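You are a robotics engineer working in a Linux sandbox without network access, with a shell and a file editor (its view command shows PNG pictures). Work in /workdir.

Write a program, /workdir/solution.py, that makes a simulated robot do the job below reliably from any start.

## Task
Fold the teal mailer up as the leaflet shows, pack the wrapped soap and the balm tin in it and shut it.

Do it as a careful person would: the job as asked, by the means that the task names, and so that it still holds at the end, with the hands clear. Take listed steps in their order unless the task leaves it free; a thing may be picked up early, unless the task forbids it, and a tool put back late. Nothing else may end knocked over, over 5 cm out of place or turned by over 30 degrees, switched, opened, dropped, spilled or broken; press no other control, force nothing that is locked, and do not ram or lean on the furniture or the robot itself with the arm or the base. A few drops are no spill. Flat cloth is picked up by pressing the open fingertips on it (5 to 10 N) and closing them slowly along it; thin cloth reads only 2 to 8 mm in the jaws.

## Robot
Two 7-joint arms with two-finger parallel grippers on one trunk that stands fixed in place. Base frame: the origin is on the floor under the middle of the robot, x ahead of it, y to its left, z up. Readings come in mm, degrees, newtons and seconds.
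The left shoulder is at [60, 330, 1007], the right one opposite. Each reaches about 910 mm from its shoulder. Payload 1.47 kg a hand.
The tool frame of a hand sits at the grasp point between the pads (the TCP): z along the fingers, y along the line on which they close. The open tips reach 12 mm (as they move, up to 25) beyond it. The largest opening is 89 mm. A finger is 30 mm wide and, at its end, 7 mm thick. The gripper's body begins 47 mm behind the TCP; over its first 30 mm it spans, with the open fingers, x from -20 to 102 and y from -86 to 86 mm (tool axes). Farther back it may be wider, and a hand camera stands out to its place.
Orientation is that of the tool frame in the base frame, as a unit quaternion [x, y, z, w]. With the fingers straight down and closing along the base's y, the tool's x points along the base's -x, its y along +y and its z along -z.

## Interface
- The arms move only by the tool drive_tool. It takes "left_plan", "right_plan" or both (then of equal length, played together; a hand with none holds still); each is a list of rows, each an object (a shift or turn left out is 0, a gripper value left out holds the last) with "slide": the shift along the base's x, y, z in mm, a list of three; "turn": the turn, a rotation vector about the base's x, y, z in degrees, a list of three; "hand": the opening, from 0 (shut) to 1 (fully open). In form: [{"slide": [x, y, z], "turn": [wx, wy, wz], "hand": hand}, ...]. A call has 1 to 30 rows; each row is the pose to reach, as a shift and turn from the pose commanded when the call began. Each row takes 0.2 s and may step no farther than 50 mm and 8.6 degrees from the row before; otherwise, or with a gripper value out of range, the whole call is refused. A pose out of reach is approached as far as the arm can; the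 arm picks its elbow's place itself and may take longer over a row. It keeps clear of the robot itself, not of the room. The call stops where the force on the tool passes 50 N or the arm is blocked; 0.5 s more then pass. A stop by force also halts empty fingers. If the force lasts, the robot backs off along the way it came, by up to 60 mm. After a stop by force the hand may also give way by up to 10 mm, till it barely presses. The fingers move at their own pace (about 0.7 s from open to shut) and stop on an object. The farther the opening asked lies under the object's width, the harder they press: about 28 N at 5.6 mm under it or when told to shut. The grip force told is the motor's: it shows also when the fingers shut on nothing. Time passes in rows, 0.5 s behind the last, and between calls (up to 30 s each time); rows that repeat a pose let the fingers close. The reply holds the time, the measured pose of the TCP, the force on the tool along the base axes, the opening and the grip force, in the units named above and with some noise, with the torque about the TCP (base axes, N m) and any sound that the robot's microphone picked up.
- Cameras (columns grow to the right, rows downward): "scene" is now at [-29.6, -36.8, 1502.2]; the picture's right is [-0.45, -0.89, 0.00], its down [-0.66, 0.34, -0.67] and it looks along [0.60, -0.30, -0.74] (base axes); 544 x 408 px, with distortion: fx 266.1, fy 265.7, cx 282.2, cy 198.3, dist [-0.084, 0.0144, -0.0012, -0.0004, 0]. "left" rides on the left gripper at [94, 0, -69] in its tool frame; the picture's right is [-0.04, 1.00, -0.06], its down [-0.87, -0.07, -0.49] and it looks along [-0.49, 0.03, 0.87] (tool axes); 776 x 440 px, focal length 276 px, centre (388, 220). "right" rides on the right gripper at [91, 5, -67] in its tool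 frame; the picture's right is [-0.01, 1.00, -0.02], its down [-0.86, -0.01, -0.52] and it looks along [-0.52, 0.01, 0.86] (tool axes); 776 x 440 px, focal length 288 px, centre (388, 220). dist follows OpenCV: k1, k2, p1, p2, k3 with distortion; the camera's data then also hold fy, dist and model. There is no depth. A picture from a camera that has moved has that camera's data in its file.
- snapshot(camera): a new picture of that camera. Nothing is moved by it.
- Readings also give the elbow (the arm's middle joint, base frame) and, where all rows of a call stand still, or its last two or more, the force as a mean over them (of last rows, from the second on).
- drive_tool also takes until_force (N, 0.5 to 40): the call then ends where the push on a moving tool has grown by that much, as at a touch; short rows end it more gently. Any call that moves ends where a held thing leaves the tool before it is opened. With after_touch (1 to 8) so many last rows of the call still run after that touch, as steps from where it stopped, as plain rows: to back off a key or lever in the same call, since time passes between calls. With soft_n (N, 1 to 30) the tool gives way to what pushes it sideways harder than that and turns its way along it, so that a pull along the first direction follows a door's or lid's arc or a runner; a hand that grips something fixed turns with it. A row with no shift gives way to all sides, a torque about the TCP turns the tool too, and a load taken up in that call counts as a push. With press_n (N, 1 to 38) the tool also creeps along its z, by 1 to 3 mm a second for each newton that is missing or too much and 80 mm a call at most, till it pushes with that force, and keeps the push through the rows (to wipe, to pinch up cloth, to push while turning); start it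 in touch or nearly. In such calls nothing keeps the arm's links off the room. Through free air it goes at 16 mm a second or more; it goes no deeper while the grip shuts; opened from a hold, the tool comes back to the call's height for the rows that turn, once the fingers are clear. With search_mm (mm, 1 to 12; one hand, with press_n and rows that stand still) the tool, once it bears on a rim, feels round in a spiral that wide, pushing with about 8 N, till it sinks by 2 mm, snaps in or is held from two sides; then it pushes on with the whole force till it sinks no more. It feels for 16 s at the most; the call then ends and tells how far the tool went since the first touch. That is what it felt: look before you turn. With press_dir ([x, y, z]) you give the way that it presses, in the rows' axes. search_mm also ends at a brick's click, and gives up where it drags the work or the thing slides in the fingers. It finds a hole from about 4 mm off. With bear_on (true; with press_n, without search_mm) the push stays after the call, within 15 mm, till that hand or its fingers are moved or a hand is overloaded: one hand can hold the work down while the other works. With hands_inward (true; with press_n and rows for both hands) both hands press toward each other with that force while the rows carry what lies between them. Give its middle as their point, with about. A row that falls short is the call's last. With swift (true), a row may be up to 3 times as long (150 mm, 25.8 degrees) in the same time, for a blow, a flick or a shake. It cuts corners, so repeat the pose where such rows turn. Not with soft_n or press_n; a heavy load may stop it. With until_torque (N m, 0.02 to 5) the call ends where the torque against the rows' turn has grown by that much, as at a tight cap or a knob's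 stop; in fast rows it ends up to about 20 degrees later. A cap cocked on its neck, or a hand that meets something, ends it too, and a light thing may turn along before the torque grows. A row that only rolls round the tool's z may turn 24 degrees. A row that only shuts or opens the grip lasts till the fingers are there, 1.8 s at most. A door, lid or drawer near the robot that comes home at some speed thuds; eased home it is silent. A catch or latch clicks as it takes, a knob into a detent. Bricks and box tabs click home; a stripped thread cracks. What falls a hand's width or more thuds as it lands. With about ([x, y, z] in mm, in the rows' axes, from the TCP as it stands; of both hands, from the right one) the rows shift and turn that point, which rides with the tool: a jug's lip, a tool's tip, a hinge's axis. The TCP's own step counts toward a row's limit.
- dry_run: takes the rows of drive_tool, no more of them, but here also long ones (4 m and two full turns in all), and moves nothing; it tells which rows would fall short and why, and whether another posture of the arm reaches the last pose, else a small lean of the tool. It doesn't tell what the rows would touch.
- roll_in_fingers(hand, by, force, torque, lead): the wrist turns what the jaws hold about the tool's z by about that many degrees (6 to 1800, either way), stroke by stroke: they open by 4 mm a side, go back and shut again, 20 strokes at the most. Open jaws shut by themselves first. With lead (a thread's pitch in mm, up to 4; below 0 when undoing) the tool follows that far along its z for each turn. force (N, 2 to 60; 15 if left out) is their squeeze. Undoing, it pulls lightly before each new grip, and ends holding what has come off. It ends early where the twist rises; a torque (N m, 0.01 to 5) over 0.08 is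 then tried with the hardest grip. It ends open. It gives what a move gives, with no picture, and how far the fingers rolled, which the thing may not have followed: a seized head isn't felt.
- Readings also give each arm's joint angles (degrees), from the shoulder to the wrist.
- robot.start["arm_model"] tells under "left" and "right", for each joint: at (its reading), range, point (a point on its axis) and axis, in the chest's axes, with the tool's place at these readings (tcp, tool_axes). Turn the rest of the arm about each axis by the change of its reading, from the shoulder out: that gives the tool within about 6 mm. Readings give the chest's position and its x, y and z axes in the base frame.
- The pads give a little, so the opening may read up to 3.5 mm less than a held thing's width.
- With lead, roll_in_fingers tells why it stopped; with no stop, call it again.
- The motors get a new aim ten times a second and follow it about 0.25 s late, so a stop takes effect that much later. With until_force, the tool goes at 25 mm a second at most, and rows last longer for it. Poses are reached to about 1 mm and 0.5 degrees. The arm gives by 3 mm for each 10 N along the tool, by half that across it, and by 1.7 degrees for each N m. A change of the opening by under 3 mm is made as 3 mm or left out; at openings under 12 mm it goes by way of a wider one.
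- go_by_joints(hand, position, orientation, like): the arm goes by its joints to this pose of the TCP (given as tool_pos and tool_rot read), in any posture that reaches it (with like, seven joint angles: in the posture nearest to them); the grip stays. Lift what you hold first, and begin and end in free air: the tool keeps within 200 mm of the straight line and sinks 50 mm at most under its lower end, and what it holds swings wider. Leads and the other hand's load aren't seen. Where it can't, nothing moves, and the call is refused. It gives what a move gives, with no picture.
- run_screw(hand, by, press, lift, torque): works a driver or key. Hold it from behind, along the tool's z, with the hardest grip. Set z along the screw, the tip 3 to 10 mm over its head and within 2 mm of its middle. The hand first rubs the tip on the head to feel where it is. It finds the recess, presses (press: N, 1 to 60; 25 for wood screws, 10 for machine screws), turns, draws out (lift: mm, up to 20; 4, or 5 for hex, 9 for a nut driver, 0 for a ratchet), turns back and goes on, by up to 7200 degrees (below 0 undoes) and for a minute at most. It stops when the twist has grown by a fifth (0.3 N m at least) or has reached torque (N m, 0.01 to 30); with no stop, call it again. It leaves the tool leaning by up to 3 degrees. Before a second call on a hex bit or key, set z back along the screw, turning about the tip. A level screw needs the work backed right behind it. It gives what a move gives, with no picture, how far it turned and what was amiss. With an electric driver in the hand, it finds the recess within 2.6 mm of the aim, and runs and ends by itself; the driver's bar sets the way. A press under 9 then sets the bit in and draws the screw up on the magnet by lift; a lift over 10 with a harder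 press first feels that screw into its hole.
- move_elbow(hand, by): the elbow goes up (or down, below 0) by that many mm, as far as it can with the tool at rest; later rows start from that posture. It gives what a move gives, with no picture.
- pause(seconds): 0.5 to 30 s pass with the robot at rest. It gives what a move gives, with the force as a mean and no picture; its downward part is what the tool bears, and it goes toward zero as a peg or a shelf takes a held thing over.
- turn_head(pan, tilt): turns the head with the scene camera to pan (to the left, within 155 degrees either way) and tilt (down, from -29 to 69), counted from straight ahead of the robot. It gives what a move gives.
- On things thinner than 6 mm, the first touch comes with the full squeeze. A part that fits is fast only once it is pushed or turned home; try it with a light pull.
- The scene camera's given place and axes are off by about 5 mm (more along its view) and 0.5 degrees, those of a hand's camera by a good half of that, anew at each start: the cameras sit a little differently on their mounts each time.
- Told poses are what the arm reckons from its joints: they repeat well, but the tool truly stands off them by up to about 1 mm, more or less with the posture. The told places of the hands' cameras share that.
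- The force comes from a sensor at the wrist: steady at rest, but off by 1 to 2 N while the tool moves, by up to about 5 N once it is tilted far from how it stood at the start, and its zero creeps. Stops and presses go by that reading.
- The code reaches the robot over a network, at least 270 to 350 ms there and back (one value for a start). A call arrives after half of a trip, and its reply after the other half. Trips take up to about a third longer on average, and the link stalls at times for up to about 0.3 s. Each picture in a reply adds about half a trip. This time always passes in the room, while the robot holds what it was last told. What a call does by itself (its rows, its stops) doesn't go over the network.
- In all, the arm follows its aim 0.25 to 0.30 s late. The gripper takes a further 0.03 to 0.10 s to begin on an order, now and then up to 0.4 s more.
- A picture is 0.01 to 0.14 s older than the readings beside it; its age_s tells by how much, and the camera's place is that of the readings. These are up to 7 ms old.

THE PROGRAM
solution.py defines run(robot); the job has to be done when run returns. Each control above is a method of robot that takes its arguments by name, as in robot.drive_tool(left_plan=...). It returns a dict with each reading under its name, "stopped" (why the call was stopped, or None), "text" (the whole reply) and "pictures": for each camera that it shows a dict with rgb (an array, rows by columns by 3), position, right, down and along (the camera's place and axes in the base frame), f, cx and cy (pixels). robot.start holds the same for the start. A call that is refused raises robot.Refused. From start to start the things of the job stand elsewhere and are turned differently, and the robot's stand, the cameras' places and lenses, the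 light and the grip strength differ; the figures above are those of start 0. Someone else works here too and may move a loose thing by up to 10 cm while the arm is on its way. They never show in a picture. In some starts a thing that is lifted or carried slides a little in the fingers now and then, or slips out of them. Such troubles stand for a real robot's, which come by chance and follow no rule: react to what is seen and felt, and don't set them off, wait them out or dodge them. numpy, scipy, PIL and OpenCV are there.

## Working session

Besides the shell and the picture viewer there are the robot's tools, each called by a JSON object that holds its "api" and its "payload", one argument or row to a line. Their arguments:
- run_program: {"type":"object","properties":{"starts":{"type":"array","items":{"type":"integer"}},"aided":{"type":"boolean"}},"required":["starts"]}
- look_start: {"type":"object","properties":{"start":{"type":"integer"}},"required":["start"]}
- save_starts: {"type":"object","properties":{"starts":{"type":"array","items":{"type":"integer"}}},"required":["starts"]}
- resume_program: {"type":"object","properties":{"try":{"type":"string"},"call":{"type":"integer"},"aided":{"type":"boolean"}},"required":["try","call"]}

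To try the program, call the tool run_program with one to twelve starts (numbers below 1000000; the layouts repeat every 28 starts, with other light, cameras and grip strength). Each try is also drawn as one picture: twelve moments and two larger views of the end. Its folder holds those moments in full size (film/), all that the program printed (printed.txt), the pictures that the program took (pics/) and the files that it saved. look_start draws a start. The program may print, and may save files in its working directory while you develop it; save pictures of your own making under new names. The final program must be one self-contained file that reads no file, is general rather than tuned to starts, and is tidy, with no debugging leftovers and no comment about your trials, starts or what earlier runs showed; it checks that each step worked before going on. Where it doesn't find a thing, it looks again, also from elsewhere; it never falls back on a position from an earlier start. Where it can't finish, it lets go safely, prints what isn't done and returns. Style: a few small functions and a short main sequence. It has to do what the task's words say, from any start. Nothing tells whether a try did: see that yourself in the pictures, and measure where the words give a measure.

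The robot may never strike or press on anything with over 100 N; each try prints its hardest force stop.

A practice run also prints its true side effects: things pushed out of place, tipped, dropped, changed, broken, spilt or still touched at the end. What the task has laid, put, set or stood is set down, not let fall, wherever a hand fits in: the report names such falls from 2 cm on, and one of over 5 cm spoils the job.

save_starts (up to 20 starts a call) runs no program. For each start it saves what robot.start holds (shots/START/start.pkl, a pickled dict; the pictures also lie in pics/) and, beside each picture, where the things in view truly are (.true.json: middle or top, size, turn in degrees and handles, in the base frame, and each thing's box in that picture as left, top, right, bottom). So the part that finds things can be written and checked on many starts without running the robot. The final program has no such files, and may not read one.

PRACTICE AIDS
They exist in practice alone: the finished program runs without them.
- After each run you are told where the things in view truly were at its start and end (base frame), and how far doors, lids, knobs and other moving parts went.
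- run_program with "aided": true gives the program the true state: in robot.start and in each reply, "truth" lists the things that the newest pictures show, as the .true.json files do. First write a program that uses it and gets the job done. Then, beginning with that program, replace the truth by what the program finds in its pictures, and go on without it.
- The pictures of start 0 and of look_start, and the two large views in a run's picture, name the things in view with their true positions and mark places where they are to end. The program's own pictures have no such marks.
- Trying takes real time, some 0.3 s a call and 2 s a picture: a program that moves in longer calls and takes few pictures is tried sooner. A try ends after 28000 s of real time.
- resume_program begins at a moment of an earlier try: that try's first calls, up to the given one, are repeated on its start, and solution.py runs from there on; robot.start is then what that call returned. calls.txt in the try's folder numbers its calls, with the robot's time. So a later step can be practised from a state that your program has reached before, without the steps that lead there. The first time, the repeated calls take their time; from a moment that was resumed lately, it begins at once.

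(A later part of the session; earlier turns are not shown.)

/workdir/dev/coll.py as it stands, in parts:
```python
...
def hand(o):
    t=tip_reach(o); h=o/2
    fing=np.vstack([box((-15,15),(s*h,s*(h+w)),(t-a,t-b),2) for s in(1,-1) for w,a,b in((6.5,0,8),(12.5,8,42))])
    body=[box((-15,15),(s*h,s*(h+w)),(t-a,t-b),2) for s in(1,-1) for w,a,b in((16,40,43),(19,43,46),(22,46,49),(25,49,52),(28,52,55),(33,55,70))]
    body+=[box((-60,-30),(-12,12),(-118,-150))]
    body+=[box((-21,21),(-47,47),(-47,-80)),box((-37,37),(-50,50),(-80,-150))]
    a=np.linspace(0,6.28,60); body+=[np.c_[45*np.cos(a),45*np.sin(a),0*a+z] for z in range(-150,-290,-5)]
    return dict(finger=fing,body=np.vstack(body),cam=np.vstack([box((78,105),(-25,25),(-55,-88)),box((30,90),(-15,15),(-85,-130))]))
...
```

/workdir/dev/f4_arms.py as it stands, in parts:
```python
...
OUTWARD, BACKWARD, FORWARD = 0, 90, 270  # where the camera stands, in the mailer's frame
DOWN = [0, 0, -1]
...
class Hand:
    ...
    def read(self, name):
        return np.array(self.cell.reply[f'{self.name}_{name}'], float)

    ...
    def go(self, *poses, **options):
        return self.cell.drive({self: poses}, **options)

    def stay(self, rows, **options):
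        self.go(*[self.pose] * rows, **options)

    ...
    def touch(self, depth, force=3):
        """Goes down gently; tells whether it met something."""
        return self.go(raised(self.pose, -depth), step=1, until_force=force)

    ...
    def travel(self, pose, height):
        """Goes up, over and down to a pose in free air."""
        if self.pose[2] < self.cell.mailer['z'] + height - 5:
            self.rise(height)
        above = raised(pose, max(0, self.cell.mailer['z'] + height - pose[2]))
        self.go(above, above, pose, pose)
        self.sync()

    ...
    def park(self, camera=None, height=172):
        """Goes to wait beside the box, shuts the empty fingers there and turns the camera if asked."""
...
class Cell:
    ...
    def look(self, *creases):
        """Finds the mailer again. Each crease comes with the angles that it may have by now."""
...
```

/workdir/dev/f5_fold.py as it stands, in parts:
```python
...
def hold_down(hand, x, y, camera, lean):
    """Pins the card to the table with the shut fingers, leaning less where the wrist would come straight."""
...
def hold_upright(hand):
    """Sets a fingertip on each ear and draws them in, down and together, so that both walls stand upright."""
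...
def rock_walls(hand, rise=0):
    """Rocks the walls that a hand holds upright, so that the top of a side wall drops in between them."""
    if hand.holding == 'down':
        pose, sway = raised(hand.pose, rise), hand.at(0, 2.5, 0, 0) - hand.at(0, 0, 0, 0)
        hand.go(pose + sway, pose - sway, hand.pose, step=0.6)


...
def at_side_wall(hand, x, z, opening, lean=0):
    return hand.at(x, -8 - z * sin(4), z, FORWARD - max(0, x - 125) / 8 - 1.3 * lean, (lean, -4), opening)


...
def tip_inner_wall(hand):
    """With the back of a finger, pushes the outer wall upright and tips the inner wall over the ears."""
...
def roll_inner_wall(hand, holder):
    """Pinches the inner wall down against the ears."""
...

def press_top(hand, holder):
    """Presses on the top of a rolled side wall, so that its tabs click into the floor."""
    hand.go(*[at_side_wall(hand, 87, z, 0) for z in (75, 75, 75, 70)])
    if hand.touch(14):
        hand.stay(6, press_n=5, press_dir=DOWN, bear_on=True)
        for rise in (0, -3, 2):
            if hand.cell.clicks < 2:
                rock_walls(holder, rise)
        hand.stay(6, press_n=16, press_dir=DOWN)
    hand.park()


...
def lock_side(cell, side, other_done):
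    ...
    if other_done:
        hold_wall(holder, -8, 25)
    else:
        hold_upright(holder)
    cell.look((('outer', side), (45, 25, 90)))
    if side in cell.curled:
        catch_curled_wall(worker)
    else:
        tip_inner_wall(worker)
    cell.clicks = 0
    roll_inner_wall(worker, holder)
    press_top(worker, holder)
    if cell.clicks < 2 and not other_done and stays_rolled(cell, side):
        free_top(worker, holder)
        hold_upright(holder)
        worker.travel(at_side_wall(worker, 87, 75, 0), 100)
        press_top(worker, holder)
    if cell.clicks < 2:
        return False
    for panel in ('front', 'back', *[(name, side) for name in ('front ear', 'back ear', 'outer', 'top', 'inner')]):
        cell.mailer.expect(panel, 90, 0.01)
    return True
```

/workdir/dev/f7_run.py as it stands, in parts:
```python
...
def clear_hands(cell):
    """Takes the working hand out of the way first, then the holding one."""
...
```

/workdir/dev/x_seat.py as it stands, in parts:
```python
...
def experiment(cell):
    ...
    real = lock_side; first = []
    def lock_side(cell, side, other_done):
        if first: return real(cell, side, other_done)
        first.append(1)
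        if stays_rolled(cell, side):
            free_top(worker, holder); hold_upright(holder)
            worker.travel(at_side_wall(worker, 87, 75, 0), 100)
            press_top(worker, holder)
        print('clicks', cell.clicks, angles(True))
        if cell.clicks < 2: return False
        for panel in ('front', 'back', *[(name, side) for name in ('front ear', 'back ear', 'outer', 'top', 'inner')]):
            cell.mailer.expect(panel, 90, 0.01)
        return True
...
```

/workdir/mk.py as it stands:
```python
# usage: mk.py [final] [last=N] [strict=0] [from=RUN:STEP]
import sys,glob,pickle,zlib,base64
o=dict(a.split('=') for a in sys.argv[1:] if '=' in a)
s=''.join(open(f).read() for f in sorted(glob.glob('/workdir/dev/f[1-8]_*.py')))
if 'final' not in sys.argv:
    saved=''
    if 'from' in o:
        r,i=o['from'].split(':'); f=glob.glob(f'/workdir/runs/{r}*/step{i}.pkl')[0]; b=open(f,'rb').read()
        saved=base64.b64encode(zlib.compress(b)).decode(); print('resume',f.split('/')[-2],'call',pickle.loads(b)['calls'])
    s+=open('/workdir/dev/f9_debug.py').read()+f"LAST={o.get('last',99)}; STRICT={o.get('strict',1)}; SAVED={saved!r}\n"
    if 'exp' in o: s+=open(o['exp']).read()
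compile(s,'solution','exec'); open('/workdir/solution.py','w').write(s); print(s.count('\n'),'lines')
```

```bash
cd /workdir && python3 - <<'E'
p='dev/f5_fold.py'; s=open(p).read()
old=s[s.index("def press_top"):s.index("def lock_side")]
new='''def press_top(hand, holder, rocks=()):
    """Presses on the top of a rolled side wall, so that its tabs click into the floor."""
    hand.go(*[at_side_wall(hand, 87, z, 0) for z in (75, 75, 75, 70)])
    if hand.touch(14):
        hand.stay(6, press_n=5, press_dir=DOWN, bear_on=True)
        for rise in rocks:
            if hand.cell.clicks < 2:
                rock_walls(holder, rise)
        hand.stay(6, press_n=16, press_dir=DOWN)
    hand.park()


def stays_rolled(cell, side):
    clear_hands(cell)
    cell.look((('top', side), (72,)), (('inner', side), (107,)), (('outer', side), (90, 50, 30)))
    return cell.mailer['outer', side] > 80


def free_top(hand, holder):
    """Eases the front wall out from under the top of a side wall that has come to rest on its edge."""
    def at(y, z):
        return hand.at(68, y, z, FORWARD)

    hold_down(holder, 55, -8, OUTWARD, (10, -4))
    hand.travel(at(-22, 48), 100)
    hand.go(at(-44, 48), step=1, until_force=12)
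    hand.go(at(-30, 48), *[at(-22, 80)] * 2)


'''
s=s.replace(old,new)
old=s[s.index("    else:\n        tip_inner_wall(worker)"):s.index("    if cell.clicks < 2:\n        return False")]
new='''    else:
        cell.clicks = 0
        tip_inner_wall(worker)
    roll_inner_wall(worker, holder)
    press_top(worker, holder, rocks=(0, -3, 2))
    if cell.clicks < 2 and not other_done and stays_rolled(cell, side):
        free_top(worker, holder)
        press_top(worker, holder)
'''
s=s.replace(old,new)
open(p,'w').write(s)
p='dev/x_seat.py'; s=open(p).read()
s=s.replace("free_top(worker, holder); hold_upright(holder)\n            worker.travel(at_side_wall(worker, 87, 75, 0), 100)\n","free_top(worker, holder)\n")
open(p,'w').write(s)
E
grep -h "heard" runs/*/log.txt | grep click | sed 's/.*#[0-9]* //; s/:[0-9]* / /' | sort | uniq -c | sort -rn | head -20
python3 mk.py from=101_start123:10 exp=dev/x_seat.py
```

```text
     43 lock_side/touch heard: click,click
     43 lock_side/roll_inner_wall heard: click,click
     25 roll_inner_wall/rock_walls heard: click,click
      2 roll_inner_wall/roll_inner_wall heard: click,click
      2 press_top/touch heard: click,click
      1 run/experiment heard: click,click
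resume 101_start123 call 211
1823 lines
```

{"api": "resume_program", "payload": {
  "try": "100_start123",
  "call": 252,
  "aided": true
}}

```text
start 123: the program ran to its end; ended at 1163 s after 244 calls; force stops 0; side effects: none; picture: runs/106_start123/film.png
truly, at the start (base frame, mm): teal mailer middle [416.0, -54.0, 749.0], turned -61.0 degrees; wrapped soap middle [678.0, -199.0, 756.0], turned 153.0 degrees; teal mailer inside top [420.0, -52.0, 750.0], turned -61.0 degrees; balm tin middle [646.0, -386.0, 757.0], turned 66.0 degrees; teal mailer right front ear middle [398.0, -196.0, 749.0], turned to -0.0 degrees (shut 90.0, open 0.0); teal mailer left outer wall middle [357.0, 53.0, 749.0], turned to -0.0 degrees (shut 90.0, open 0.0); teal mailer left wall top middle [341.0, 82.0, 749.0], turned to 0.0 degrees (shut 90.0, open 0.0); teal mailer left back ear middle [435.0, 87.0, 749.0], turned to 0.0 degrees (shut 90.0, open 0.0); teal mailer right inner wall middle [508.0, -219.0, 749.0], turned to 0.0 degrees (shut 90.0, open 0.0); teal mailer left inner wall middle [325.0, 110.0, 749.0], turned to 0.0 degrees (shut 90.0, open 0.0); teal mailer right wall top middle [492.0, -191.0, 749.0], turned to 0.0 degrees (shut 90.0, open 0.0); teal mailer left front ear middle [287.0, 5.0, 749.0], turned to -0.0 degrees (shut 90.0, open 0.0); teal mailer back wall middle [492.0, -12.0, 749.0], turned to -0.0 degrees (shut 90.0, open 0.0); teal mailer right outer wall middle [476.0, -162.0, 749.0], turned to -0.0 degrees (shut 90.0, open 0.0); teal mailer front wall middle [341.0, -96.0, 749.0], turned to 0.0 degrees (shut 90.0, open 0.0); teal mailer left lid wing middle [516.0, 119.0, 749.0], turned to 0.0 degrees (shut 90.0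, open 0.0)
truly, at the end (base frame, mm): teal mailer right wall top middle [487.0, -113.0, 808.0], turned to 88.0 degrees (shut 90.0, open 0.0); teal mailer left wall top middle [490.0, 67.0, 808.0], turned to 90.4 degrees (shut 90.0, open 0.0); teal mailer right outer wall middle [487.0, -117.0, 778.0], turned to 89.5 degrees (shut 90.0, open 0.0); teal mailer right lid wing middle [488.0, -105.0, 784.0], turned to 89.0 degrees (shut 90.0, open 0.0); teal mailer left outer wall middle [490.0, 70.0, 778.0], turned to 89.5 degrees (shut 90.0, open 0.0); teal mailer left lid wing middle [491.0, 59.0, 784.0], turned to 89.0 degrees (shut 90.0, open 0.0); teal mailer right inner wall middle [487.0, -109.0, 779.0], turned to 91.3 degrees (shut 90.0, open 0.0); teal mailer left inner wall middle [490.0, 63.0, 779.0], turned to 88.9 degrees (shut 90.0, open 0.0); teal mailer lid middle [489.0, -23.0, 805.0], turned to 91.5 degrees (shut 90.0, open 0.0); teal mailer front wall middle [432.0, -22.0, 778.0], turned to 89.5 degrees (shut 90.0, open 0.0); scrap tin middle [351.0, 269.0, 762.0], turned -91.0 degrees; teal mailer back wall middle [545.0, -24.0, 778.0], turned to 90.9 degrees (shut 90.0, open 0.0); knurled top nut middle [380.0, 413.0, 884.0], turned -79.0 degrees; chrome handle middle [348.0, 406.0, 867.0], turned -79.0 degrees; chrome dome middle [380.0, 413.0, 841.0], turned -79.0 degrees; leaflet middle [853.0, -11.0, 880.0], turned -71.0 degrees
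truly, parts that move: teal mailer right front ear turns from 90 (shut) to 0 (open) degrees: -0 at the start, -0 to 89.5 on the way, 89.5 at the end; teal mailer left outer wall turns from 90 (shut) to 0 (open) degrees: -0 at the start, -0 to 90.4 on the way, 89.5 at the end; teal mailer left wall top turns from 90 (shut) to 0 (open) degrees: 0 at the start, 0 to 99.4 on the way, 90.4 at the end; teal mailer left back ear turns from 90 (shut) to 0 (open) degrees: 0 at the start, 0 to 90 on the way, 89.5 at the end; teal mailer right inner wall turns from 90 (shut) to 0 (open) degrees: 0 at the start, 0 to 108.5 on the way, 91.3 at the end; teal mailer left inner wall turns from 90 (shut) to 0 (open) degrees: 0 at the start, 0 to 107.8 on the way, 88.9 at the end; teal mailer right wall top turns from 90 (shut) to 0 (open) degrees: 0 at the start, 0 to 90.9 on the way, 88 at the end; teal mailer left front ear turns from 90 (shut) to 0 (open) degrees: -0 at the start, -0 to 90 on the way, 89.5 at the end
True bw=87 fw=91 lbe=84 lfe=88 low=50 lwt=4 rwt=71 D[0, 0, 0] -0
clicks 2 bw=87 fw=87 lbe=83 lfe=83 low=44 lwt=3 rbe=90 riw=90 row=90 rwt=90
END ALL #455 bw=91 fw=90 lbe=90 lfe=90 liw=89 llw=89 low=90 lwt=90 l=92 rbe=90 rfe=90 riw=91 rlw=89 row=90 rwt=88 tf=88
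```

```bash
cd /workdir && python3 mk.py final && cp solution.py dev/final_107.py && diff dev/final_099.py solution.py; python3 -m pyflakes solution.py 2>&1 | head; grep -n "open(\|pickle\|truth\|TRUTH" solution.py
```

```text
1694 lines
1263c1263,1291
<     hand.go(*[at(87, 75, 0)] * 3, at(87, 70, 0))
---
> 
> 
> def press_top(hand, holder, rocks=()):
>     """Presses on the top of a rolled side wall, so that its tabs click into the floor."""
>     hand.go(*[at_side_wall(hand, 87, z, 0) for z in (75, 75, 75, 70)])
>     if hand.touch(14):
>         hand.stay(6, press_n=5, press_dir=DOWN, bear_on=True)
>         for rise in rocks:
>             if hand.cell.clicks < 2:
>                 rock_walls(holder, rise)
>         hand.stay(6, press_n=16, press_dir=DOWN)
>     hand.park()
> 
> 
> def stays_rolled(cell, side):
>     clear_hands(cell)
>     cell.look((('top', side), (72,)), (('inner', side), (107,)), (('outer', side), (90, 50, 30)))
>     return cell.mailer['outer', side] > 80
> 
> 
> def free_top(hand, holder):
>     """Eases the front wall out from under the top of a side wall that has come to rest on its edge."""
>     def at(y, z):
>         return hand.at(68, y, z, FORWARD)
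> 
>     hold_down(holder, 55, -8, OUTWARD, (10, -4))
>     hand.travel(at(-22, 48), 100)
>     hand.go(at(-44, 48), step=1, until_force=12)
>     hand.go(at(-30, 48), *[at(-22, 80)] * 2)
1283a1312
>         cell.clicks = 0
1285d1313
<     cell.clicks = 0
1287,1293c1315,1318
<     if worker.touch(14):
<         worker.stay(6, press_n=5, press_dir=DOWN, bear_on=True)
<         for rise in (0, -3, 2):
<             if cell.clicks < 2:
<                 rock_walls(holder, rise)
<         worker.stay(6, press_n=16, press_dir=DOWN)
<     worker.park()
---
>     press_top(worker, holder, rocks=(0, -3, 2))
>     if cell.clicks < 2 and not other_done and stays_rolled(cell, side):
>         free_top(worker, holder)
>         press_top(worker, holder)
python3.13: No module named pyflakes
```

{"api": "run_program", "payload": {
  "starts": [130,131,132,133,135,136,137,138,151,162]
}}

```text
start 130: the program ran to its end; ended at 1336 s after 567 calls; force stops 0; side effects: none; picture: runs/107_start130/film.png
truly, at the start (base frame, mm): teal mailer middle [542.0, -187.0, 749.0], turned -115.0 degrees; wrapped soap middle [390.0, -528.0, 757.0], turned 14.0 degrees; teal mailer inside top [546.0, -189.0, 751.0], turned -115.0 degrees; balm tin middle [584.0, -447.0, 757.0], turned -13.0 degrees; scrap tin middle [421.0, 49.0, 761.0], turned -72.0 degrees; teal mailer left front ear middle [514.0, -47.0, 749.0], turned to -0.0 degrees (shut 90.0, open 0.0); teal mailer front wall middle [464.0, -151.0, 749.0], turned to 0.0 degrees (shut 90.0, open 0.0); knurled top nut middle [506.0, 271.0, 884.0], turned -90.0 degrees; teal mailer left outer wall middle [594.0, -76.0, 749.0], turned to -0.0 degrees (shut 90.0, open 0.0); teal mailer left wall top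 middle [608.0, -46.0, 749.0], turned to 0.0 degrees (shut 90.0, open 0.0); chrome handle middle [473.0, 271.0, 868.0], turned -90.0 degrees; teal mailer left inner wall middle [622.0, -17.0, 749.0], turned to 0.0 degrees (shut 90.0, open 0.0); chrome dome middle [506.0, 271.0, 841.0], turned -90.0 degrees; teal mailer right inner wall middle [462.0, -357.0, 749.0], turned to 0.0 degrees (shut 90.0, open 0.0); teal mailer right wall top middle [476.0, -328.0, 749.0], turned to 0.0 degrees (shut 90.0, open 0.0); teal mailer left back ear middle [667.0, -119.0, 749.0], turned to 0.0 degrees (shut 90.0, open 0.0)
truly, at the end (base frame, mm): teal mailer right wall top middle [529.0, -247.0, 809.0], turned to 85.4 degrees (shut 90.0, open 0.0); teal mailer left wall top middle [570.0, -71.0, 808.0], turned to 91.0 degrees (shut 90.0, open 0.0); teal mailer right outer wall middle [528.0, -250.0, 779.0], turned to 89.5 degrees (shut 90.0, open 0.0); teal mailer right lid wing middle [531.0, -239.0, 784.0], turned to 89.0 degrees (shut 90.0, open 0.0); teal mailer left outer wall middle [570.0, -68.0, 779.0], turned to 89.5 degrees (shut 90.0, open 0.0); teal mailer left lid wing middle [569.0, -79.0, 784.0], turned to 89.0 degrees (shut 90.0, open 0.0); teal mailer lid middle [550.0, -159.0, 806.0], turned to 91.5 degrees (shut 90.0, open 0.0); scrap tin middle [421.0, 49.0, 761.0], turned -72.0 degrees; teal mailer front wall middle [494.0, -146.0, 779.0], turned to 89.4 degrees (shut 90.0, open 0.0); teal mailer back wall middle [604.0, -172.0, 779.0], turned to 90.9 degrees (shut 90.0, open 0.0); knurled top nut middle [506.0, 271.0, 884.0], turned -90.0 degrees; chrome handle middle [473.0, 271.0, 868.0], turned -90.0 degrees; chrome dome middle [506.0, 271.0, 841.0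], turned -90.0 degrees; worn cartridge middle [434.0, 420.0, 794.0], turned -50.0 degrees
truly, parts that move: teal mailer left front ear turns from 90 (shut) to 0 (open) degrees: -0 at the start, -6 to 137.4 on the way, 89.5 at the end; teal mailer front wall turns from 90 (shut) to 0 (open) degrees: 0 at the start, 0 to 137.7 on the way, 89.4 at the end; teal mailer left outer wall turns from 90 (shut) to 0 (open) degrees: -0 at the start, -0 to 94.8 on the way, 89.5 at the end; teal mailer left wall top turns from 90 (shut) to 0 (open) degrees: 0 at the start, -0.3 to 99.4 on the way, 91 at the end; teal mailer left inner wall turns from 90 (shut) to 0 (open) degrees: 0 at the start, 0 to 109 on the way, 88.3 at the end; teal mailer right inner wall turns from 90 (shut) to 0 (open) degrees: 0 at the start, 0 to 110.2 on the way, 93.9 at the end; teal mailer right wall top turns from 90 (shut) to 0 (open) degrees: 0 at the start, 0 to 98.7 on the way, 85.4 at the end; teal mailer left back ear turns from 90 (shut) to 0 (open) degrees: 0 at the start, -5.1 to 134.4 on the way, 89.5 at the end
pack: the right hand has no grip on the wrapped soap
The mailer is folded, packed and shut.

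start 131: the program ran to its end; ended at 1167 s after 509 calls; force stops 0; side effects: none; picture: runs/107_start131/film.png
truly, at the start (base frame, mm): teal mailer middle [498.0, -192.0, 737.0], turned 165.0 degrees; wrapped soap middle [504.0, -565.0, 745.0], turned 164.0 degrees; teal mailer inside top [497.0, -196.0, 739.0], turned 165.0 degrees; balm tin middle [644.0, -545.0, 744.0], turned 26.0 degrees; teal mailer right front ear middle [410.0, -80.0, 737.0], turned to -0.0 degrees (shut 90.0, open 0.0); teal mailer front wall middle [521.0, -109.0, 737.0], turned to 0.0 degrees (shut 90.0, open 0.0); teal mailer right outer wall middle [380.0, -159.0, 737.0], turned to -0.0 degrees (shut 90.0, open 0.0); teal mailer right wall top middle [348.0, -151.0, 737.0], turned to -0.0 degrees (shut 90.0, open 0.0); scrap tin middle [454.0, 66.0, 750.0], turned -45.0 degrees; teal mailer right inner wall middle [317.0, -142.0, 737.0], turned to -0.0 degrees (shut 90.0, open 0.0); teal mailer right back ear middle [365.0, -243.0, 737.0], turned to 0.0 degrees (shut 90.0, open 0.0); teal mailer left front ear middle [631.0, -140.0, 737.0], turned to -0.0 degrees (shut 90.0, open 0.0); teal mailer back wall middle [476.0, -275.0, 737.0], turned to -0.0 degrees (shut 90.0, open 0.0); teal mailer right lid wing middle [353.0, -330.0, 737.0], turned to 0.0 degrees (shut 90.0, open 0.0); teal mailer left outer wall middle [617.0, -224.0, 737.0], turned to -0.0 degrees (shut 90.0, open 0.0); teal mailer tuck flap middle [432.0, -434.0, 737.0], turned to -0.0 degrees (shut 90.0, open 0.0)
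truly, at the end (base frame, mm): teal mailer right wall top middle [543.0, -248.0, 796.0], turned to 88.7 degrees (shut 90.0, open 0.0); teal mailer left wall top middle [588.0, -74.0, 796.0], turned to 91.8 degrees (shut 90.0, open 0.0); teal mailer right outer wall middle [542.0, -251.0, 767.0], turned to 89.5 degrees (shut 90.0, open 0.0); teal mailer right lid wing middle [546.0, -241.0, 772.0], turned to 89.0 degrees (shut 90.0, open 0.0); teal mailer left outer wall middle [589.0, -70.0, 767.0], turned to 89.5 degrees (shut 90.0, open 0.0); teal mailer left lid wing middle [587.0, -81.0, 772.0], turned to 89.0 degrees (shut 90.0, open 0.0); teal mailer left inner wall middle [587.0, -77.0, 767.0], turned to 87.5 degrees (shut 90.0, open 0.0); scrap tin middle [454.0, 66.0, 750.0], turned -45.0 degrees; teal mailer lid middle [566.0, -161.0, 794.0], turned to 91.5 degrees (shut 90.0, open 0.0); teal mailer front wall middle [511.0, -147.0, 766.0], turned to 89.5 degrees (shut 90.0, open 0.0); teal mailer tuck flap middle [514.0, -147.0, 766.0], turned to 88.1 degrees (shut 90.0, open 0.0); teal mailer back wall middle [620.0, -175.0, 767.0], turned to 90.9 degrees (shut 90.0, open 0.0); knurled top nut middle [454.0, 257.0, 872.0], turned -82.0 degrees; chrome handle middle [422.0, 253.0, 856.0], turned -82.0 degrees; chrome dome middle [454.0, 257.0, 829.0], turned -82.0 degrees; leaflet middle [871.0, -85.0, 868.0], turned -75.0 degrees
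truly, parts that move: teal mailer right front ear turns from 90 (shut) to 0 (open) degrees: -0 at the start, -5.5 to 133.1 on the way, 89.5 at the end; teal mailer front wall turns from 90 (shut) to 0 (open) degrees: 0 at the start, 0 to 137.5 on the way, 89.5 at the end; teal mailer right outer wall turns from 90 (shut) to 0 (open) degrees: -0 at the start, -0 to 93.6 on the way, 89.5 at the end; teal mailer right wall top turns from 90 (shut) to 0 (open) degrees: -0 at the start, -0 to 99.6 on the way, 88.7 at the end; teal mailer right inner wall turns from 90 (shut) to 0 (open) degrees: -0 at the start, -0 to 107.9 on the way, 90.6 at the end; teal mailer right back ear turns from 90 (shut) to 0 (open) degrees: 0 at the start, -5.1 to 127.9 on the way, 89.5 at the end; teal mailer left front ear turns from 90 (shut) to 0 (open) degrees: -0 at the start, -5.5 to 135 on the way, 89.5 at the end; teal mailer back wall turns from 90 (shut) to 0 (open) degrees: -0 at the start, -0 to 92.4 on the way, 90.9 at the end
The mailer is folded, packed and shut.

start 132: the program ran to its end; ended at 1190 s after 507 calls; force stops 0; side effects: none; picture: runs/107_start132/film.png
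truly, at the start (base frame, mm): teal mailer middle [468.0, -221.0, 737.0], turned 14.0 degrees; wrapped soap middle [392.0, -458.0, 746.0], turned 18.0 degrees; teal mailer inside top [467.0, -218.0, 739.0], turned 14.0 degrees; balm tin middle [500.0, -425.0, 746.0], turned -59.0 degrees; teal mailer left front ear middle [378.0, -332.0, 737.0], turned to -0.0 degrees (shut 90.0, open 0.0); teal mailer left inner wall middle [286.0, -268.0, 737.0], turned to -0.0 degrees (shut 90.0, open 0.0); teal mailer left wall top middle [317.0, -260.0, 737.0], turned to -0.0 degrees (shut 90.0, open 0.0); teal mailer left outer wall middle [349.0, -252.0, 737.0], turned to -0.0 degrees (shut 90.0, open 0.0); teal mailer lid middle [427.0, -56.0, 737.0], turned to -0.0 degrees (shut 90.0, open 0.0); teal mailer tuck flap middle [407.0, 22.0, 737.0], turned to -0.0 degrees (shut 90.0, open 0.0); teal mailer front wall middle [489.0, -305.0, 737.0], turned to 0.0 degrees (shut 90.0, open 0.0); teal mailer left lid wing middle [326.0, -81.0, 737.0], turned to 0.0 degrees (shut 90.0, open 0.0); teal mailer back wall middle [447.0, -138.0, 737.0], turned to -0.0 degrees (shut 90.0, open 0.0); teal mailer left back ear middle [336.0, -168.0, 737.0], turned to 0.0 degrees (shut 90.0, open 0.0); teal mailer right lid wing middle [527.0, -30.0, 737.0], turned to 0.0 degrees (shut 90.0, open 0.0); scrap tin middle [405.0, 129.0, 751.0], turned -63.0 degrees
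truly, at the end (base frame, mm): teal mailer right wall top middle [529.0, -246.0, 797.0], turned to 88.7 degrees (shut 90.0, open 0.0); teal mailer left wall top middle [571.0, -71.0, 796.0], turned to 91.2 degrees (shut 90.0, open 0.0); teal mailer right outer wall middle [528.0, -250.0, 767.0], turned to 89.5 degrees (shut 90.0, open 0.0); teal mailer right lid wing middle [531.0, -239.0, 772.0], turned to 89.0 degrees (shut 90.0, open 0.0); teal mailer left outer wall middle [571.0, -68.0, 767.0], turned to 89.5 degrees (shut 90.0, open 0.0); teal mailer left lid wing middle [570.0, -79.0, 773.0], turned to 89.0 degrees (shut 90.0, open 0.0); teal mailer left inner wall middle [570.0, -75.0, 767.0], turned to 88.1 degrees (shut 90.0, open 0.0); teal mailer lid middle [550.0, -159.0, 794.0], turned to 91.5 degrees (shut 90.0, open 0.0); teal mailer front wall middle [494.0, -145.0, 767.0], turned to 89.4 degrees (shut 90.0, open 0.0); teal mailer back wall middle [604.0, -172.0, 767.0], turned to 90.9 degrees (shut 90.0, open 0.0); scrap tin middle [405.0, 129.0, 751.0], turned -63.0 degrees; knurled top nut middle [480.0, 350.0, 873.0], turned -92.0 degrees; chrome handle middle [447.0, 351.0, 856.0], turned -92.0 degrees; chrome dome middle [480.0, 350.0, 829.0], turned -92.0 degrees; leaflet middle [858.0, -168.0, 869.0], turned -87.0 degrees
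truly, parts that move: teal mailer left front ear turns from 90 (shut) to 0 (open) degrees: -0 at the start, -4.3 to 133.9 on the way, 89.5 at the end; teal mailer left inner wall turns from 90 (shut) to 0 (open) degrees: -0 at the start, -0 to 109 on the way, 88.1 at the end; teal mailer left wall top turns from 90 (shut) to 0 (open) degrees: -0 at the start, -0.3 to 99.1 on the way, 91.2 at the end; teal mailer left outer wall turns from 90 (shut) to 0 (open) degrees: -0 at the start, -0 to 94.7 on the way, 89.5 at the end; teal mailer lid turns from 90 (shut) to 0 (open) degrees: -0 at the start, -5.2 to 91.5 on the way, 91.5 at the end; teal mailer tuck flap turns from 90 (shut) to 0 (open) degrees: -0 at the start, -0 to 129 on the way, 88.1 at the end; teal mailer front wall turns from 90 (shut) to 0 (open) degrees: 0 at the start, 0 to 136.8 on the way, 89.4 at the end; teal mailer left lid wing turns from 90 (shut) to 0 (open) degrees: 0 at the start, 0 to 131.3 on the way, 89 at the end
The mailer is folded, packed and shut.

start 133: the program ran to its end; ended at 1124 s after 479 calls; force stops 0; side effects: none; picture: runs/107_start133/film.png
truly, at the start (base frame, mm): teal mailer middle [562.0, 138.0, 735.0], turned -34.0 degrees; wrapped soap middle [809.0, -56.0, 743.0], turned 170.0 degrees; teal mailer inside top [564.0, 141.0, 737.0], turned -34.0 degrees; balm tin middle [606.0, -74.0, 742.0], turned -16.0 degrees; teal mailer left wall top middle [433.0, 225.0, 735.0], turned to 0.0 degrees (shut 90.0, open 0.0); teal mailer left inner wall middle [406.0, 244.0, 735.0], turned to 0.0 degrees (shut 90.0, open 0.0); teal mailer left outer wall middle [460.0, 207.0, 735.0], turned to -0.0 degrees (shut 90.0, open 0.0); teal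 mailer left back ear middle [515.0, 273.0, 735.0], turned to 0.0 degrees (shut 90.0, open 0.0); teal mailer left front ear middle [420.0, 132.0, 735.0], turned to -0.0 degrees (shut 90.0, open 0.0); teal mailer left lid wing middle [573.0, 338.0, 735.0], turned to 0.0 degrees (shut 90.0, open 0.0); teal mailer back wall middle [611.0, 209.0, 735.0], turned to -0.0 degrees (shut 90.0, open 0.0); scrap tin middle [407.0, 440.0, 748.0], turned -82.0 degrees; teal mailer front wall middle [514.0, 67.0, 735.0], turned to 0.0 degrees (shut 90.0, open 0.0); teal mailer lid middle [658.0, 279.0, 735.0], turned to -0.0 degrees (shut 90.0, open 0.0); teal mailer tuck flap middle [703.0, 346.0, 735.0], turned to -0.0 degrees (shut 90.0, open 0.0); teal mailer right back ear middle [705.0, 144.0, 735.0], turned to 0.0 degrees (shut 90.0, open 0.0)
truly, at the end (base frame, mm): teal mailer left wall top middle [588.0, 223.0, 794.0], turned to 90.0 degrees (shut 90.0, open 0.0); teal mailer right wall top middle [617.0, 45.0, 794.0], turned to 91.0 degrees (shut 90.0, open 0.0); teal mailer left outer wall middle [588.0, 227.0, 765.0], turned to 89.5 degrees (shut 90.0, open 0.0); teal mailer left lid wing middle [590.0, 216.0, 770.0], turned to 89.0 degrees (shut 90.0, open 0.0); teal mailer right outer wall middle [617.0, 42.0, 765.0], turned to 89.5 degrees (shut 90.0, open 0.0); teal mailer right lid wing middle [616.0, 53.0, 770.0], turned to 89.0 degrees (shut 90.0, open 0.0); teal mailer lid middle [603.0, 134.0, 792.0], turned to 91.5 degrees (shut 90.0, open 0.0); teal mailer front wall middle [546.0, 125.0, 765.0], turned to 89.4 degrees (shut 90.0, open 0.0); teal mailer back wall middle [658.0, 143.0, 765.0], turned to 90.9 degrees (shut 90.0, open 0.0); scrap tin middle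 [407.0, 440.0, 748.0], turned -82.0 degrees; knurled top nut middle [307.0, 606.0, 870.0], turned -57.0 degrees; chrome handle middle [280.0, 588.0, 854.0], turned -57.0 degrees; chrome dome middle [307.0, 606.0, 827.0], turned -57.0 degrees; leaflet middle [937.0, 356.0, 866.0], turned -55.0 degrees
truly, parts that move: teal mailer left wall top turns from 90 (shut) to 0 (open) degrees: 0 at the start, 0 to 99.4 on the way, 90 at the end; teal mailer left inner wall turns from 90 (shut) to 0 (open) degrees: 0 at the start, 0 to 107.9 on the way, 89.3 at the end; teal mailer left outer wall turns from 90 (shut) to 0 (open) degrees: -0 at the start, -0 to 94.8 on the way, 89.5 at the end; teal mailer left back ear turns from 90 (shut) to 0 (open) degrees: 0 at the start, -5.2 to 132.2 on the way, 89.5 at the end; teal mailer left front ear turns from 90 (shut) to 0 (open) degrees: -0 at the start, -5.8 to 135.1 on the way, 89.5 at the end; teal mailer left lid wing turns from 90 (shut) to 0 (open) degrees: 0 at the start, -1.2 to 128.5 on the way, 89 at the end; teal mailer back wall turns from 90 (shut) to 0 (open) degrees: -0 at the start, -0 to 92.4 on the way, 90.9 at the end; teal mailer front wall turns from 90 (shut) to 0 (open) degrees: 0 at the start, 0 to 137.6 on the way, 89.4 at the end
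The mailer is folded, packed and shut.

start 135: the program ran to its end; ended at 1170 s after 509 calls; force stops 0; side effects: none; picture: runs/107_start135/film.png
truly, at the start (base frame, mm): teal mailer middle [533.0, -110.0, 734.0], turned -33.0 degrees; wrapped soap middle [417.0, -313.0, 743.0], turned -116.0 degrees; teal mailer inside top [535.0, -107.0, 735.0], turned -33.0 degrees; balm tin middle [486.0, -447.0, 741.0], turned 10.0 degrees; teal mailer left back ear middle [482.0, 23.0, 734.0], turned to 0.0 degrees (shut 90.0, open 0.0); teal mailer left outer wall middle [429.0, -44.0, 734.0], turned to -0.0 degrees (shut 90.0, open 0.0); teal mailer left wall top middle [402.0, -26.0, 734.0], turned to 0.0 degrees (shut 90.0, open 0.0); teal mailer left inner wall middle [375.0, -8.0, 734.0], turned to 0.0 degrees (shut 90.0, open 0.0); teal mailer left lid wing middle [539.0, 90.0, 734.0], turned to 0.0 degrees (shut 90.0, open 0.0); teal mailer back wall middle [580.0, -38.0, 734.0], turned to -0.0 degrees (shut 90.0, open 0.0); teal mailer left front ear middle [390.0, -119.0, 734.0], turned to -0.0 degrees (shut 90.0, open 0.0); teal mailer lid middle [625.0, 33.0, 734.0], turned to -0.0 degrees (shut 90.0, open 0.0); scrap tin middle [457.0, 189.0, 746.0], turned -63.0 degrees; teal mailer front wall middle [486.0, -182.0, 734.0], turned to 0.0 degrees (shut 90.0, open 0.0); knurled top nut middle [526.0, 323.0, 869.0], turned -96.0 degrees; chrome handle middle [494.0, 327.0, 852.0], turned -96.0 degrees
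truly, at the end (base frame, mm): teal mailer right wall top middle [521.0, -195.0, 793.0], turned to 89.5 degrees (shut 90.0, open 0.0); teal mailer left wall top middle [555.0, -18.0, 793.0], turned to 92.2 degrees (shut 90.0, open 0.0); teal mailer right outer wall middle [521.0, -198.0, 764.0], turned to 89.5 degrees (shut 90.0, open 0.0); teal mailer right lid wing middle [523.0, -188.0, 769.0], turned to 89.0 degrees (shut 90.0, open 0.0); teal mailer left outer wall middle [556.0, -15.0, 764.0], turned to 89.5 degrees (shut 90.0, open 0.0); teal mailer left lid wing middle [554.0, -26.0, 769.0], turned to 89.0 degrees (shut 90.0, open 0.0); teal mailer left inner wall middle [554.0, -22.0, 764.0], turned to 87.2 degrees (shut 90.0, open 0.0); teal mailer lid middle [539.0, -107.0, 791.0], turned to 91.5 degrees (shut 90.0, open 0.0); scrap tin middle [457.0, 189.0, 746.0], turned -63.0 degrees; teal mailer front wall middle [482.0, -96.0, 763.0], turned to 89.5 degrees (shut 90.0, open 0.0); teal mailer back wall middle [593.0, -117.0, 764.0], turned to 90.9 degrees (shut 90.0, open 0.0); knurled top nut middle [526.0, 323.0, 869.0], turned -96.0 degrees; chrome handle middle [494.0, 327.0, 852.0], turned -96.0 degrees; chrome dome middle [526.0, 323.0, 826.0], turned -96.0 degrees; worn cartridge middle [470.0, 479.0, 779.0], turned -56.0 degrees; leaflet middle [901.0, -162.0, 865.0], turned -99.0 degrees
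truly, parts that move: teal mailer left back ear turns from 90 (shut) to 0 (open) degrees: 0 at the start, -5.4 to 134.4 on the way, 89.5 at the end; teal mailer left outer wall turns from 90 (shut) to 0 (open) degrees: -0 at the start, -0 to 94.4 on the way, 89.5 at the end; teal mailer left wall top turns from 90 (shut) to 0 (open) degrees: 0 at the start, -0.4 to 99.3 on the way, 92.2 at the end; teal mailer left inner wall turns from 90 (shut) to 0 (open) degrees: 0 at the start, 0 to 109.1 on the way, 87.2 at the end; teal mailer left lid wing turns from 90 (shut) to 0 (open) degrees: 0 at the start, 0 to 129.9 on the way, 89 at the end; teal mailer back wall turns from 90 (shut) to 0 (open) degrees: -0 at the start, -0 to 91.3 on the way, 90.9 at the end; teal mailer left front ear turns from 90 (shut) to 0 (open) degrees: -0 at the start, -5.4 to 136.4 on the way, 89.5 at the end; teal mailer lid turns from 90 (shut) to 0 (open) degrees: -0 at the start, -5.6 to 91.5 on the way, 91.5 at the end
The mailer is folded, packed and shut.

start 136: the program ran to its end; ended at 1315 s after 575 calls; force stops 0; side effects: none; picture: runs/107_start136/film.png
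truly, at the start (base frame, mm): teal mailer middle [580.0, -227.0, 743.0], turned -16.0 degrees; wrapped soap middle [601.0, -432.0, 751.0], turned -109.0 degrees; teal mailer inside top [582.0, -223.0, 745.0], turned -16.0 degrees; balm tin middle [719.0, -472.0, 752.0], turned -134.0 degrees; teal mailer left lid wing middle [528.0, -34.0, 743.0], turned to 0.0 degrees (shut 90.0, open 0.0); teal mailer left back ear middle [494.0, -114.0, 743.0], turned to 0.0 degrees (shut 90.0, open 0.0); scrap tin middle [460.0, 144.0, 756.0], turned -82.0 degrees; teal mailer left inner wall middle [400.0, -175.0, 743.0], turned to 0.0 degrees (shut 90.0, open 0.0); teal mailer left wall top middle [431.0, -184.0, 743.0], turned to 0.0 degrees (shut 90.0, open 0.0); teal mailer lid middle [628.0, -63.0, 743.0], turned to -0.0 degrees (shut 90.0, open 0.0); teal mailer left outer wall middle [462.0, -193.0, 743.0], turned to -0.0 degrees (shut 90.0, open 0.0); teal mailer tuck flap middle [650.0, 14.0, 743.0], turned to -0.0 degrees (shut 90.0, open 0.0); teal mailer back wall middle [604.0, -144.0, 743.0], turned to -0.0 degrees (shut 90.0, open 0.0); knurled top nut middle [435.0, 320.0, 879.0], turned -77.0 degrees; chrome handle middle [404.0, 313.0, 862.0], turned -77.0 degrees; teal mailer left front ear middle [447.0, -276.0, 743.0], turned to -0.0 degrees (shut 90.0, open 0.0)
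truly, at the end (base frame, mm): teal mailer right wall top middle [550.0, -258.0, 803.0], turned to 86.4 degrees (shut 90.0, open 0.0); teal mailer left wall top middle [585.0, -81.0, 803.0], turned to 89.8 degrees (shut 90.0, open 0.0); teal mailer right outer wall middle [549.0, -261.0, 773.0], turned to 89.5 degrees (shut 90.0, open 0.0); teal mailer left outer wall middle [585.0, -78.0, 773.0], turned to 89.5 degrees (shut 90.0, open 0.0); teal mailer right lid wing middle [552.0, -250.0, 778.0], turned to 89.0 degrees (shut 90.0, open 0.0); teal mailer left lid wing middle [584.0, -89.0, 779.0], turned to 89.0 degrees (shut 90.0, open 0.0); teal mailer lid middle [568.0, -169.0, 800.0], turned to 91.5 degrees (shut 90.0, open 0.0); teal mailer front wall middle [511.0, -158.0, 773.0], turned to 89.4 degrees (shut 90.0, open 0.0); teal mailer tuck flap middle [514.0, -159.0, 772.0], turned to 88.1 degrees (shut 90.0, open 0.0); scrap tin middle [460.0, 144.0, 756.0], turned -82.0 degrees; teal mailer back wall middle [622.0, -180.0, 773.0], turned to 90.9 degrees (shut 90.0, open 0.0); knurled top nut middle [435.0, 320.0, 879.0], turned -77.0 degrees; chrome handle middle [404.0, 313.0, 862.0], turned -77.0 degrees; chrome dome middle [435.0, 320.0, 835.0], turned -77.0 degrees; leaflet middle [917.0, -166.0, 875.0], turned -80.0 degrees
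truly, parts that move: teal mailer left lid wing turns from 90 (shut) to 0 (open) degrees: 0 at the start, 0 to 132.3 on the way, 89 at the end; teal mailer left back ear turns from 90 (shut) to 0 (open) degrees: 0 at the start, 0 to 133.1 on the way, 89.5 at the end; teal mailer left inner wall turns from 90 (shut) to 0 (open) degrees: 0 at the start, 0 to 107.7 on the way, 89.5 at the end; teal mailer left wall top turns from 90 (shut) to 0 (open) degrees: 0 at the start, -0.3 to 99.3 on the way, 89.8 at the end; teal mailer lid turns from 90 (shut) to 0 (open) degrees: -0 at the start, -0 to 91.5 on the way, 91.5 at the end; teal mailer left outer wall turns from 90 (shut) to 0 (open) degrees: -0 at the start, -0 to 94.7 on the way, 89.5 at the end; teal mailer tuck flap turns from 90 (shut) to 0 (open) degrees: -0 at the start, -1.1 to 117.5 on the way, 88.1 at the end; teal mailer back wall turns from 90 (shut) to 0 (open) degrees: -0 at the start, -0 to 91.3 on the way, 90.9 at the end
The mailer is folded, packed and shut.

start 137: the program ran to its end; ended at 822 s after 361 calls; force stops 0; side effects: none; picture: runs/107_start137/film.png
truly, at the start (base frame, mm): teal mailer middle [426.0, -178.0, 734.0], turned -9.0 degrees; wrapped soap middle [329.0, -422.0, 742.0], turned -90.0 degrees; teal mailer inside top [427.0, -174.0, 736.0], turned -9.0 degrees; balm tin middle [429.0, -355.0, 742.0], turned 171.0 degrees; teal mailer lid middle [454.0, -9.0, 734.0], turned to -0.0 degrees (shut 90.0, open 0.0); teal mailer tuck flap middle [468.0, 70.0, 734.0], turned to -0.0 degrees (shut 90.0, open 0.0); teal mailer back wall middle [441.0, -93.0, 734.0], turned to -0.0 degrees (shut 90.0, open 0.0); teal mailer right lid wing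 middle [557.0, -26.0, 734.0], turned to 0.0 degrees (shut 90.0, open 0.0); teal mailer front wall middle [412.0, -262.0, 734.0], turned to 0.0 degrees (shut 90.0, open 0.0); teal mailer right front ear middle [526.0, -280.0, 734.0], turned to -0.0 degrees (shut 90.0, open 0.0); teal mailer left lid wing middle [352.0, 8.0, 734.0], turned to 0.0 degrees (shut 90.0, open 0.0); teal mailer right back ear middle [554.0, -113.0, 734.0], turned to 0.0 degrees (shut 90.0, open 0.0); teal mailer left back ear middle [327.0, -75.0, 734.0], turned to 0.0 degrees (shut 90.0, open 0.0); scrap tin middle [444.0, 173.0, 747.0], turned -113.0 degrees; teal mailer left front ear middle [299.0, -242.0, 734.0], turned to -0.0 degrees (shut 90.0, open 0.0); knurled top nut middle [487.0, 332.0, 870.0], turned -97.0 degrees
truly, at the end (base frame, mm): teal mailer middle [500.0, -110.0, 734.0], turned -80.0 degrees; wrapped soap middle [329.0, -422.0, 742.0], turned -90.0 degrees; teal mailer inside top [504.0, -109.0, 736.0], turned -80.0 degrees; balm tin middle [429.0, -356.0, 742.0], turned 171.0 degrees; teal mailer left lid wing middle [570.0, 8.0, 845.0], turned to 0.0 degrees (shut 90.0, open 0.0); teal mailer right inner wall middle [528.0, -272.0, 797.0], turned to 1.0 degrees (shut 90.0, open 0.0); teal mailer tuck flap middle [610.0, -91.0, 921.0], turned to -0.0 degrees (shut 90.0, open 0.0); teal mailer right wall top middle [524.0, -248.0, 775.0], turned to 0.9 degrees (shut 90.0, open 0.0); teal mailer left back ear middle [524.0, -9.0, 768.0], turned to 77.0 degrees (shut 90.0, open 0.0); teal mailer right front ear middle [478.0, -213.0, 767.0], turned to 71.1 degrees (shut 90.0, open 0.0); teal mailer lid middle [587.0, -95.0, 844.0], turned to -0.5 degrees (shut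 90.0, open 0.0); teal mailer right lid wing middle [605.0, -197.0, 845.0], turned to 1.3 degrees (shut 90.0, open 0.0); teal mailer right outer wall middle [520.0, -224.0, 754.0], turned to 40.6 degrees (shut 90.0, open 0.0); teal mailer left front ear middle [446.0, -23.0, 767.0], turned to 78.7 degrees (shut 90.0, open 0.0); teal mailer left wall top middle [474.0, 44.0, 735.0], turned to 0.7 degrees (shut 90.0, open 0.0); teal mailer left inner wall middle [468.0, 76.0, 736.0], turned to 0.7 degrees (shut 90.0, open 0.0)
truly, parts that move: teal mailer lid turns from 90 (shut) to 0 (open) degrees: -0 at the start, -0.5 to 13.3 on the way, -0.5 at the end; teal mailer tuck flap turns from 90 (shut) to 0 (open) degrees: -0 at the start, -0 to -0 on the way, -0 at the end; teal mailer back wall turns from 90 (shut) to 0 (open) degrees: -0 at the start, -0 to 92.3 on the way, 74.1 at the end; teal mailer right lid wing turns from 90 (shut) to 0 (open) degrees: 0 at the start, -1.6 to 13.2 on the way, 1.3 at the end; teal mailer front wall turns from 90 (shut) to 0 (open) degrees: 0 at the start, 0 to 137.6 on the way, 76.9 at the end; teal mailer right front ear turns from 90 (shut) to 0 (open) degrees: -0 at the start, -5.9 to 134.5 on the way, 71.1 at the end; teal mailer left lid wing turns from 90 (shut) to 0 (open) degrees: 0 at the start, 0 to 0 on the way, 0 at the end; teal mailer right back ear turns from 90 (shut) to 0 (open) degrees: 0 at the start, -5.7 to 125.9 on the way, 71.2 at the end
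raise_side: the left hand has no grip on the ears
raise_side: the right hand has no grip on the ears
raise_side: the mailer is not where or how it should be
raise_side: the mailer is not where or how it should be
raise_side: the mailer is not where or how it should be
raise_side: the mailer is not where or how it should be
Not done: could not raise the left outer wall, so the mailer is not packed and shut.

start 138: the program ran to its end; ended at 1193 s after 507 calls; force stops 0; side effects: none; picture: runs/107_start138/film.png
truly, at the start (base frame, mm): teal mailer middle [423.0, -229.0, 751.0], turned -1.0 degrees; wrapped soap middle [461.0, -442.0, 758.0], turned -62.0 degrees; teal mailer inside top [423.0, -225.0, 752.0], turned -1.0 degrees; balm tin middle [312.0, -469.0, 759.0], turned 21.0 degrees; teal mailer left front ear middle [307.0, -311.0, 751.0], turned to -0.0 degrees (shut 90.0, open 0.0); teal mailer lid middle [427.0, -59.0, 751.0], turned to -0.0 degrees (shut 90.0, open 0.0); teal mailer left lid wing middle [324.0, -55.0, 751.0], turned to 0.0 degrees (shut 90.0, open 0.0); teal mailer tuck flap middle [429.0, 22.0, 751.0], turned to -0.0 degrees (shut 90.0, open 0.0); teal mailer back wall middle [425.0, -143.0, 751.0], turned to -0.0 degrees (shut 90.0, open 0.0); teal mailer left back ear middle [310.0, -142.0, 751.0], turned to 0.0 degrees (shut 90.0, open 0.0); teal mailer left wall top middle [267.0, -225.0, 751.0], turned to -0.0 degrees (shut 90.0, open 0.0); teal mailer left outer wall middle [300.0, -226.0, 751.0], turned to -0.0 degrees (shut 90.0, open 0.0); teal mailer left inner wall middle [235.0, -225.0, 751.0], turned to -0.0 degrees (shut 90.0, open 0.0); teal mailer right lid wing middle [531.0,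 -60.0, 751.0], turned to 0.0 degrees (shut 90.0, open 0.0); teal mailer front wall middle [421.0, -315.0, 751.0], turned to 0.0 degrees (shut 90.0, open 0.0); teal mailer right back ear middle [540.0, -147.0, 751.0], turned to 0.0 degrees (shut 90.0, open 0.0)
truly, at the end (base frame, mm): teal mailer right wall top middle [530.0, -209.0, 810.0], turned to 88.4 degrees (shut 90.0, open 0.0); teal mailer left wall top middle [560.0, -31.0, 810.0], turned to 89.8 degrees (shut 90.0, open 0.0); teal mailer right outer wall middle [529.0, -213.0, 781.0], turned to 89.5 degrees (shut 90.0, open 0.0); teal mailer right lid wing middle [532.0, -202.0, 786.0], turned to 89.0 degrees (shut 90.0, open 0.0); teal mailer left outer wall middle [560.0, -28.0, 781.0], turned to 89.5 degrees (shut 90.0, open 0.0); teal mailer left lid wing middle [559.0, -39.0, 786.0], turned to 89.0 degrees (shut 90.0, open 0.0); teal mailer left inner wall middle [559.0, -35.0, 781.0], turned to 89.5 degrees (shut 90.0, open 0.0); teal mailer lid middle [545.0, -120.0, 807.0], turned to 91.5 degrees (shut 90.0, open 0.0); teal mailer front wall middle [489.0, -111.0, 780.0], turned to 89.5 degrees (shut 90.0, open 0.0); teal mailer tuck flap middle [492.0, -111.0, 779.0], turned to 88.1 degrees (shut 90.0, open 0.0); teal mailer back wall middle [600.0, -130.0, 780.0], turned to 90.9 degrees (shut 90.0, open 0.0); scrap tin middle [410.0, 184.0, 763.0], turned -101.0 degrees; knurled top nut middle [407.0, 351.0, 886.0], turned -88.0 degrees; chrome dome middle [407.0, 351.0, 843.0], turned -88.0 degrees; chrome handle middle [374.0, 350.0, 869.0], turned -88.0 degrees; leaflet middle [825.0, -151.0, 882.0], turned -90.0 degrees
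truly, parts that move: teal mailer left front ear turns from 90 (shut) to 0 (open) degrees: -0 at the start, -4.5 to 136.3 on the way, 89.5 at the end; teal mailer lid turns from 90 (shut) to 0 (open) degrees: -0 at the start, -5.8 to 91.5 on the way, 91.5 at the end; teal mailer left lid wing turns from 90 (shut) to 0 (open) degrees: 0 at the start, 0 to 131 on the way, 89 at the end; teal mailer tuck flap turns from 90 (shut) to 0 (open) degrees: -0 at the start, -0 to 122.8 on the way, 88.1 at the end; teal mailer back wall turns from 90 (shut) to 0 (open) degrees: -0 at the start, -0 to 92.4 on the way, 90.9 at the end; teal mailer left back ear turns from 90 (shut) to 0 (open) degrees: 0 at the start, -5.7 to 133.6 on the way, 89.5 at the end; teal mailer left wall top turns from 90 (shut) to 0 (open) degrees: -0 at the start, -0.3 to 98.9 on the way, 89.8 at the end; teal mailer left outer wall turns from 90 (shut) to 0 (open) degrees: -0 at the start, -0 to 94.3 on the way, 89.5 at the end
The mailer is folded, packed and shut.

start 151: the program ran to its end; ended at 1174 s after 494 calls; force stops 0; side effects: none; picture: runs/107_start151/film.png
truly, at the start (base frame, mm): teal mailer middle [416.0, -54.0, 749.0], turned -61.0 degrees; wrapped soap middle [678.0, -199.0, 756.0], turned 153.0 degrees; teal mailer inside top [420.0, -52.0, 750.0], turned -61.0 degrees; balm tin middle [646.0, -386.0, 757.0], turned 66.0 degrees; teal mailer back wall middle [492.0, -12.0, 749.0], turned to -0.0 degrees (shut 90.0, open 0.0); teal mailer left back ear middle [435.0, 87.0, 749.0], turned to 0.0 degrees (shut 90.0, open 0.0); teal mailer left lid wing middle [516.0, 119.0, 749.0], turned to 0.0 degrees (shut 90.0, open 0.0); teal mailer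 lid middle [565.0, 28.0, 749.0], turned to -0.0 degrees (shut 90.0, open 0.0); teal mailer left outer wall middle [357.0, 53.0, 749.0], turned to -0.0 degrees (shut 90.0, open 0.0); teal mailer left wall top middle [341.0, 82.0, 749.0], turned to 0.0 degrees (shut 90.0, open 0.0); teal mailer right front ear middle [398.0, -196.0, 749.0], turned to -0.0 degrees (shut 90.0, open 0.0); teal mailer left inner wall middle [325.0, 110.0, 749.0], turned to 0.0 degrees (shut 90.0, open 0.0); teal mailer right back ear middle [546.0, -114.0, 749.0], turned to 0.0 degrees (shut 90.0, open 0.0); teal mailer front wall middle [341.0, -96.0, 749.0], turned to 0.0 degrees (shut 90.0, open 0.0); teal mailer left front ear middle [287.0, 5.0, 749.0], turned to -0.0 degrees (shut 90.0, open 0.0); teal mailer tuck flap middle [636.0, 68.0, 749.0], turned to -0.0 degrees (shut 90.0, open 0.0)
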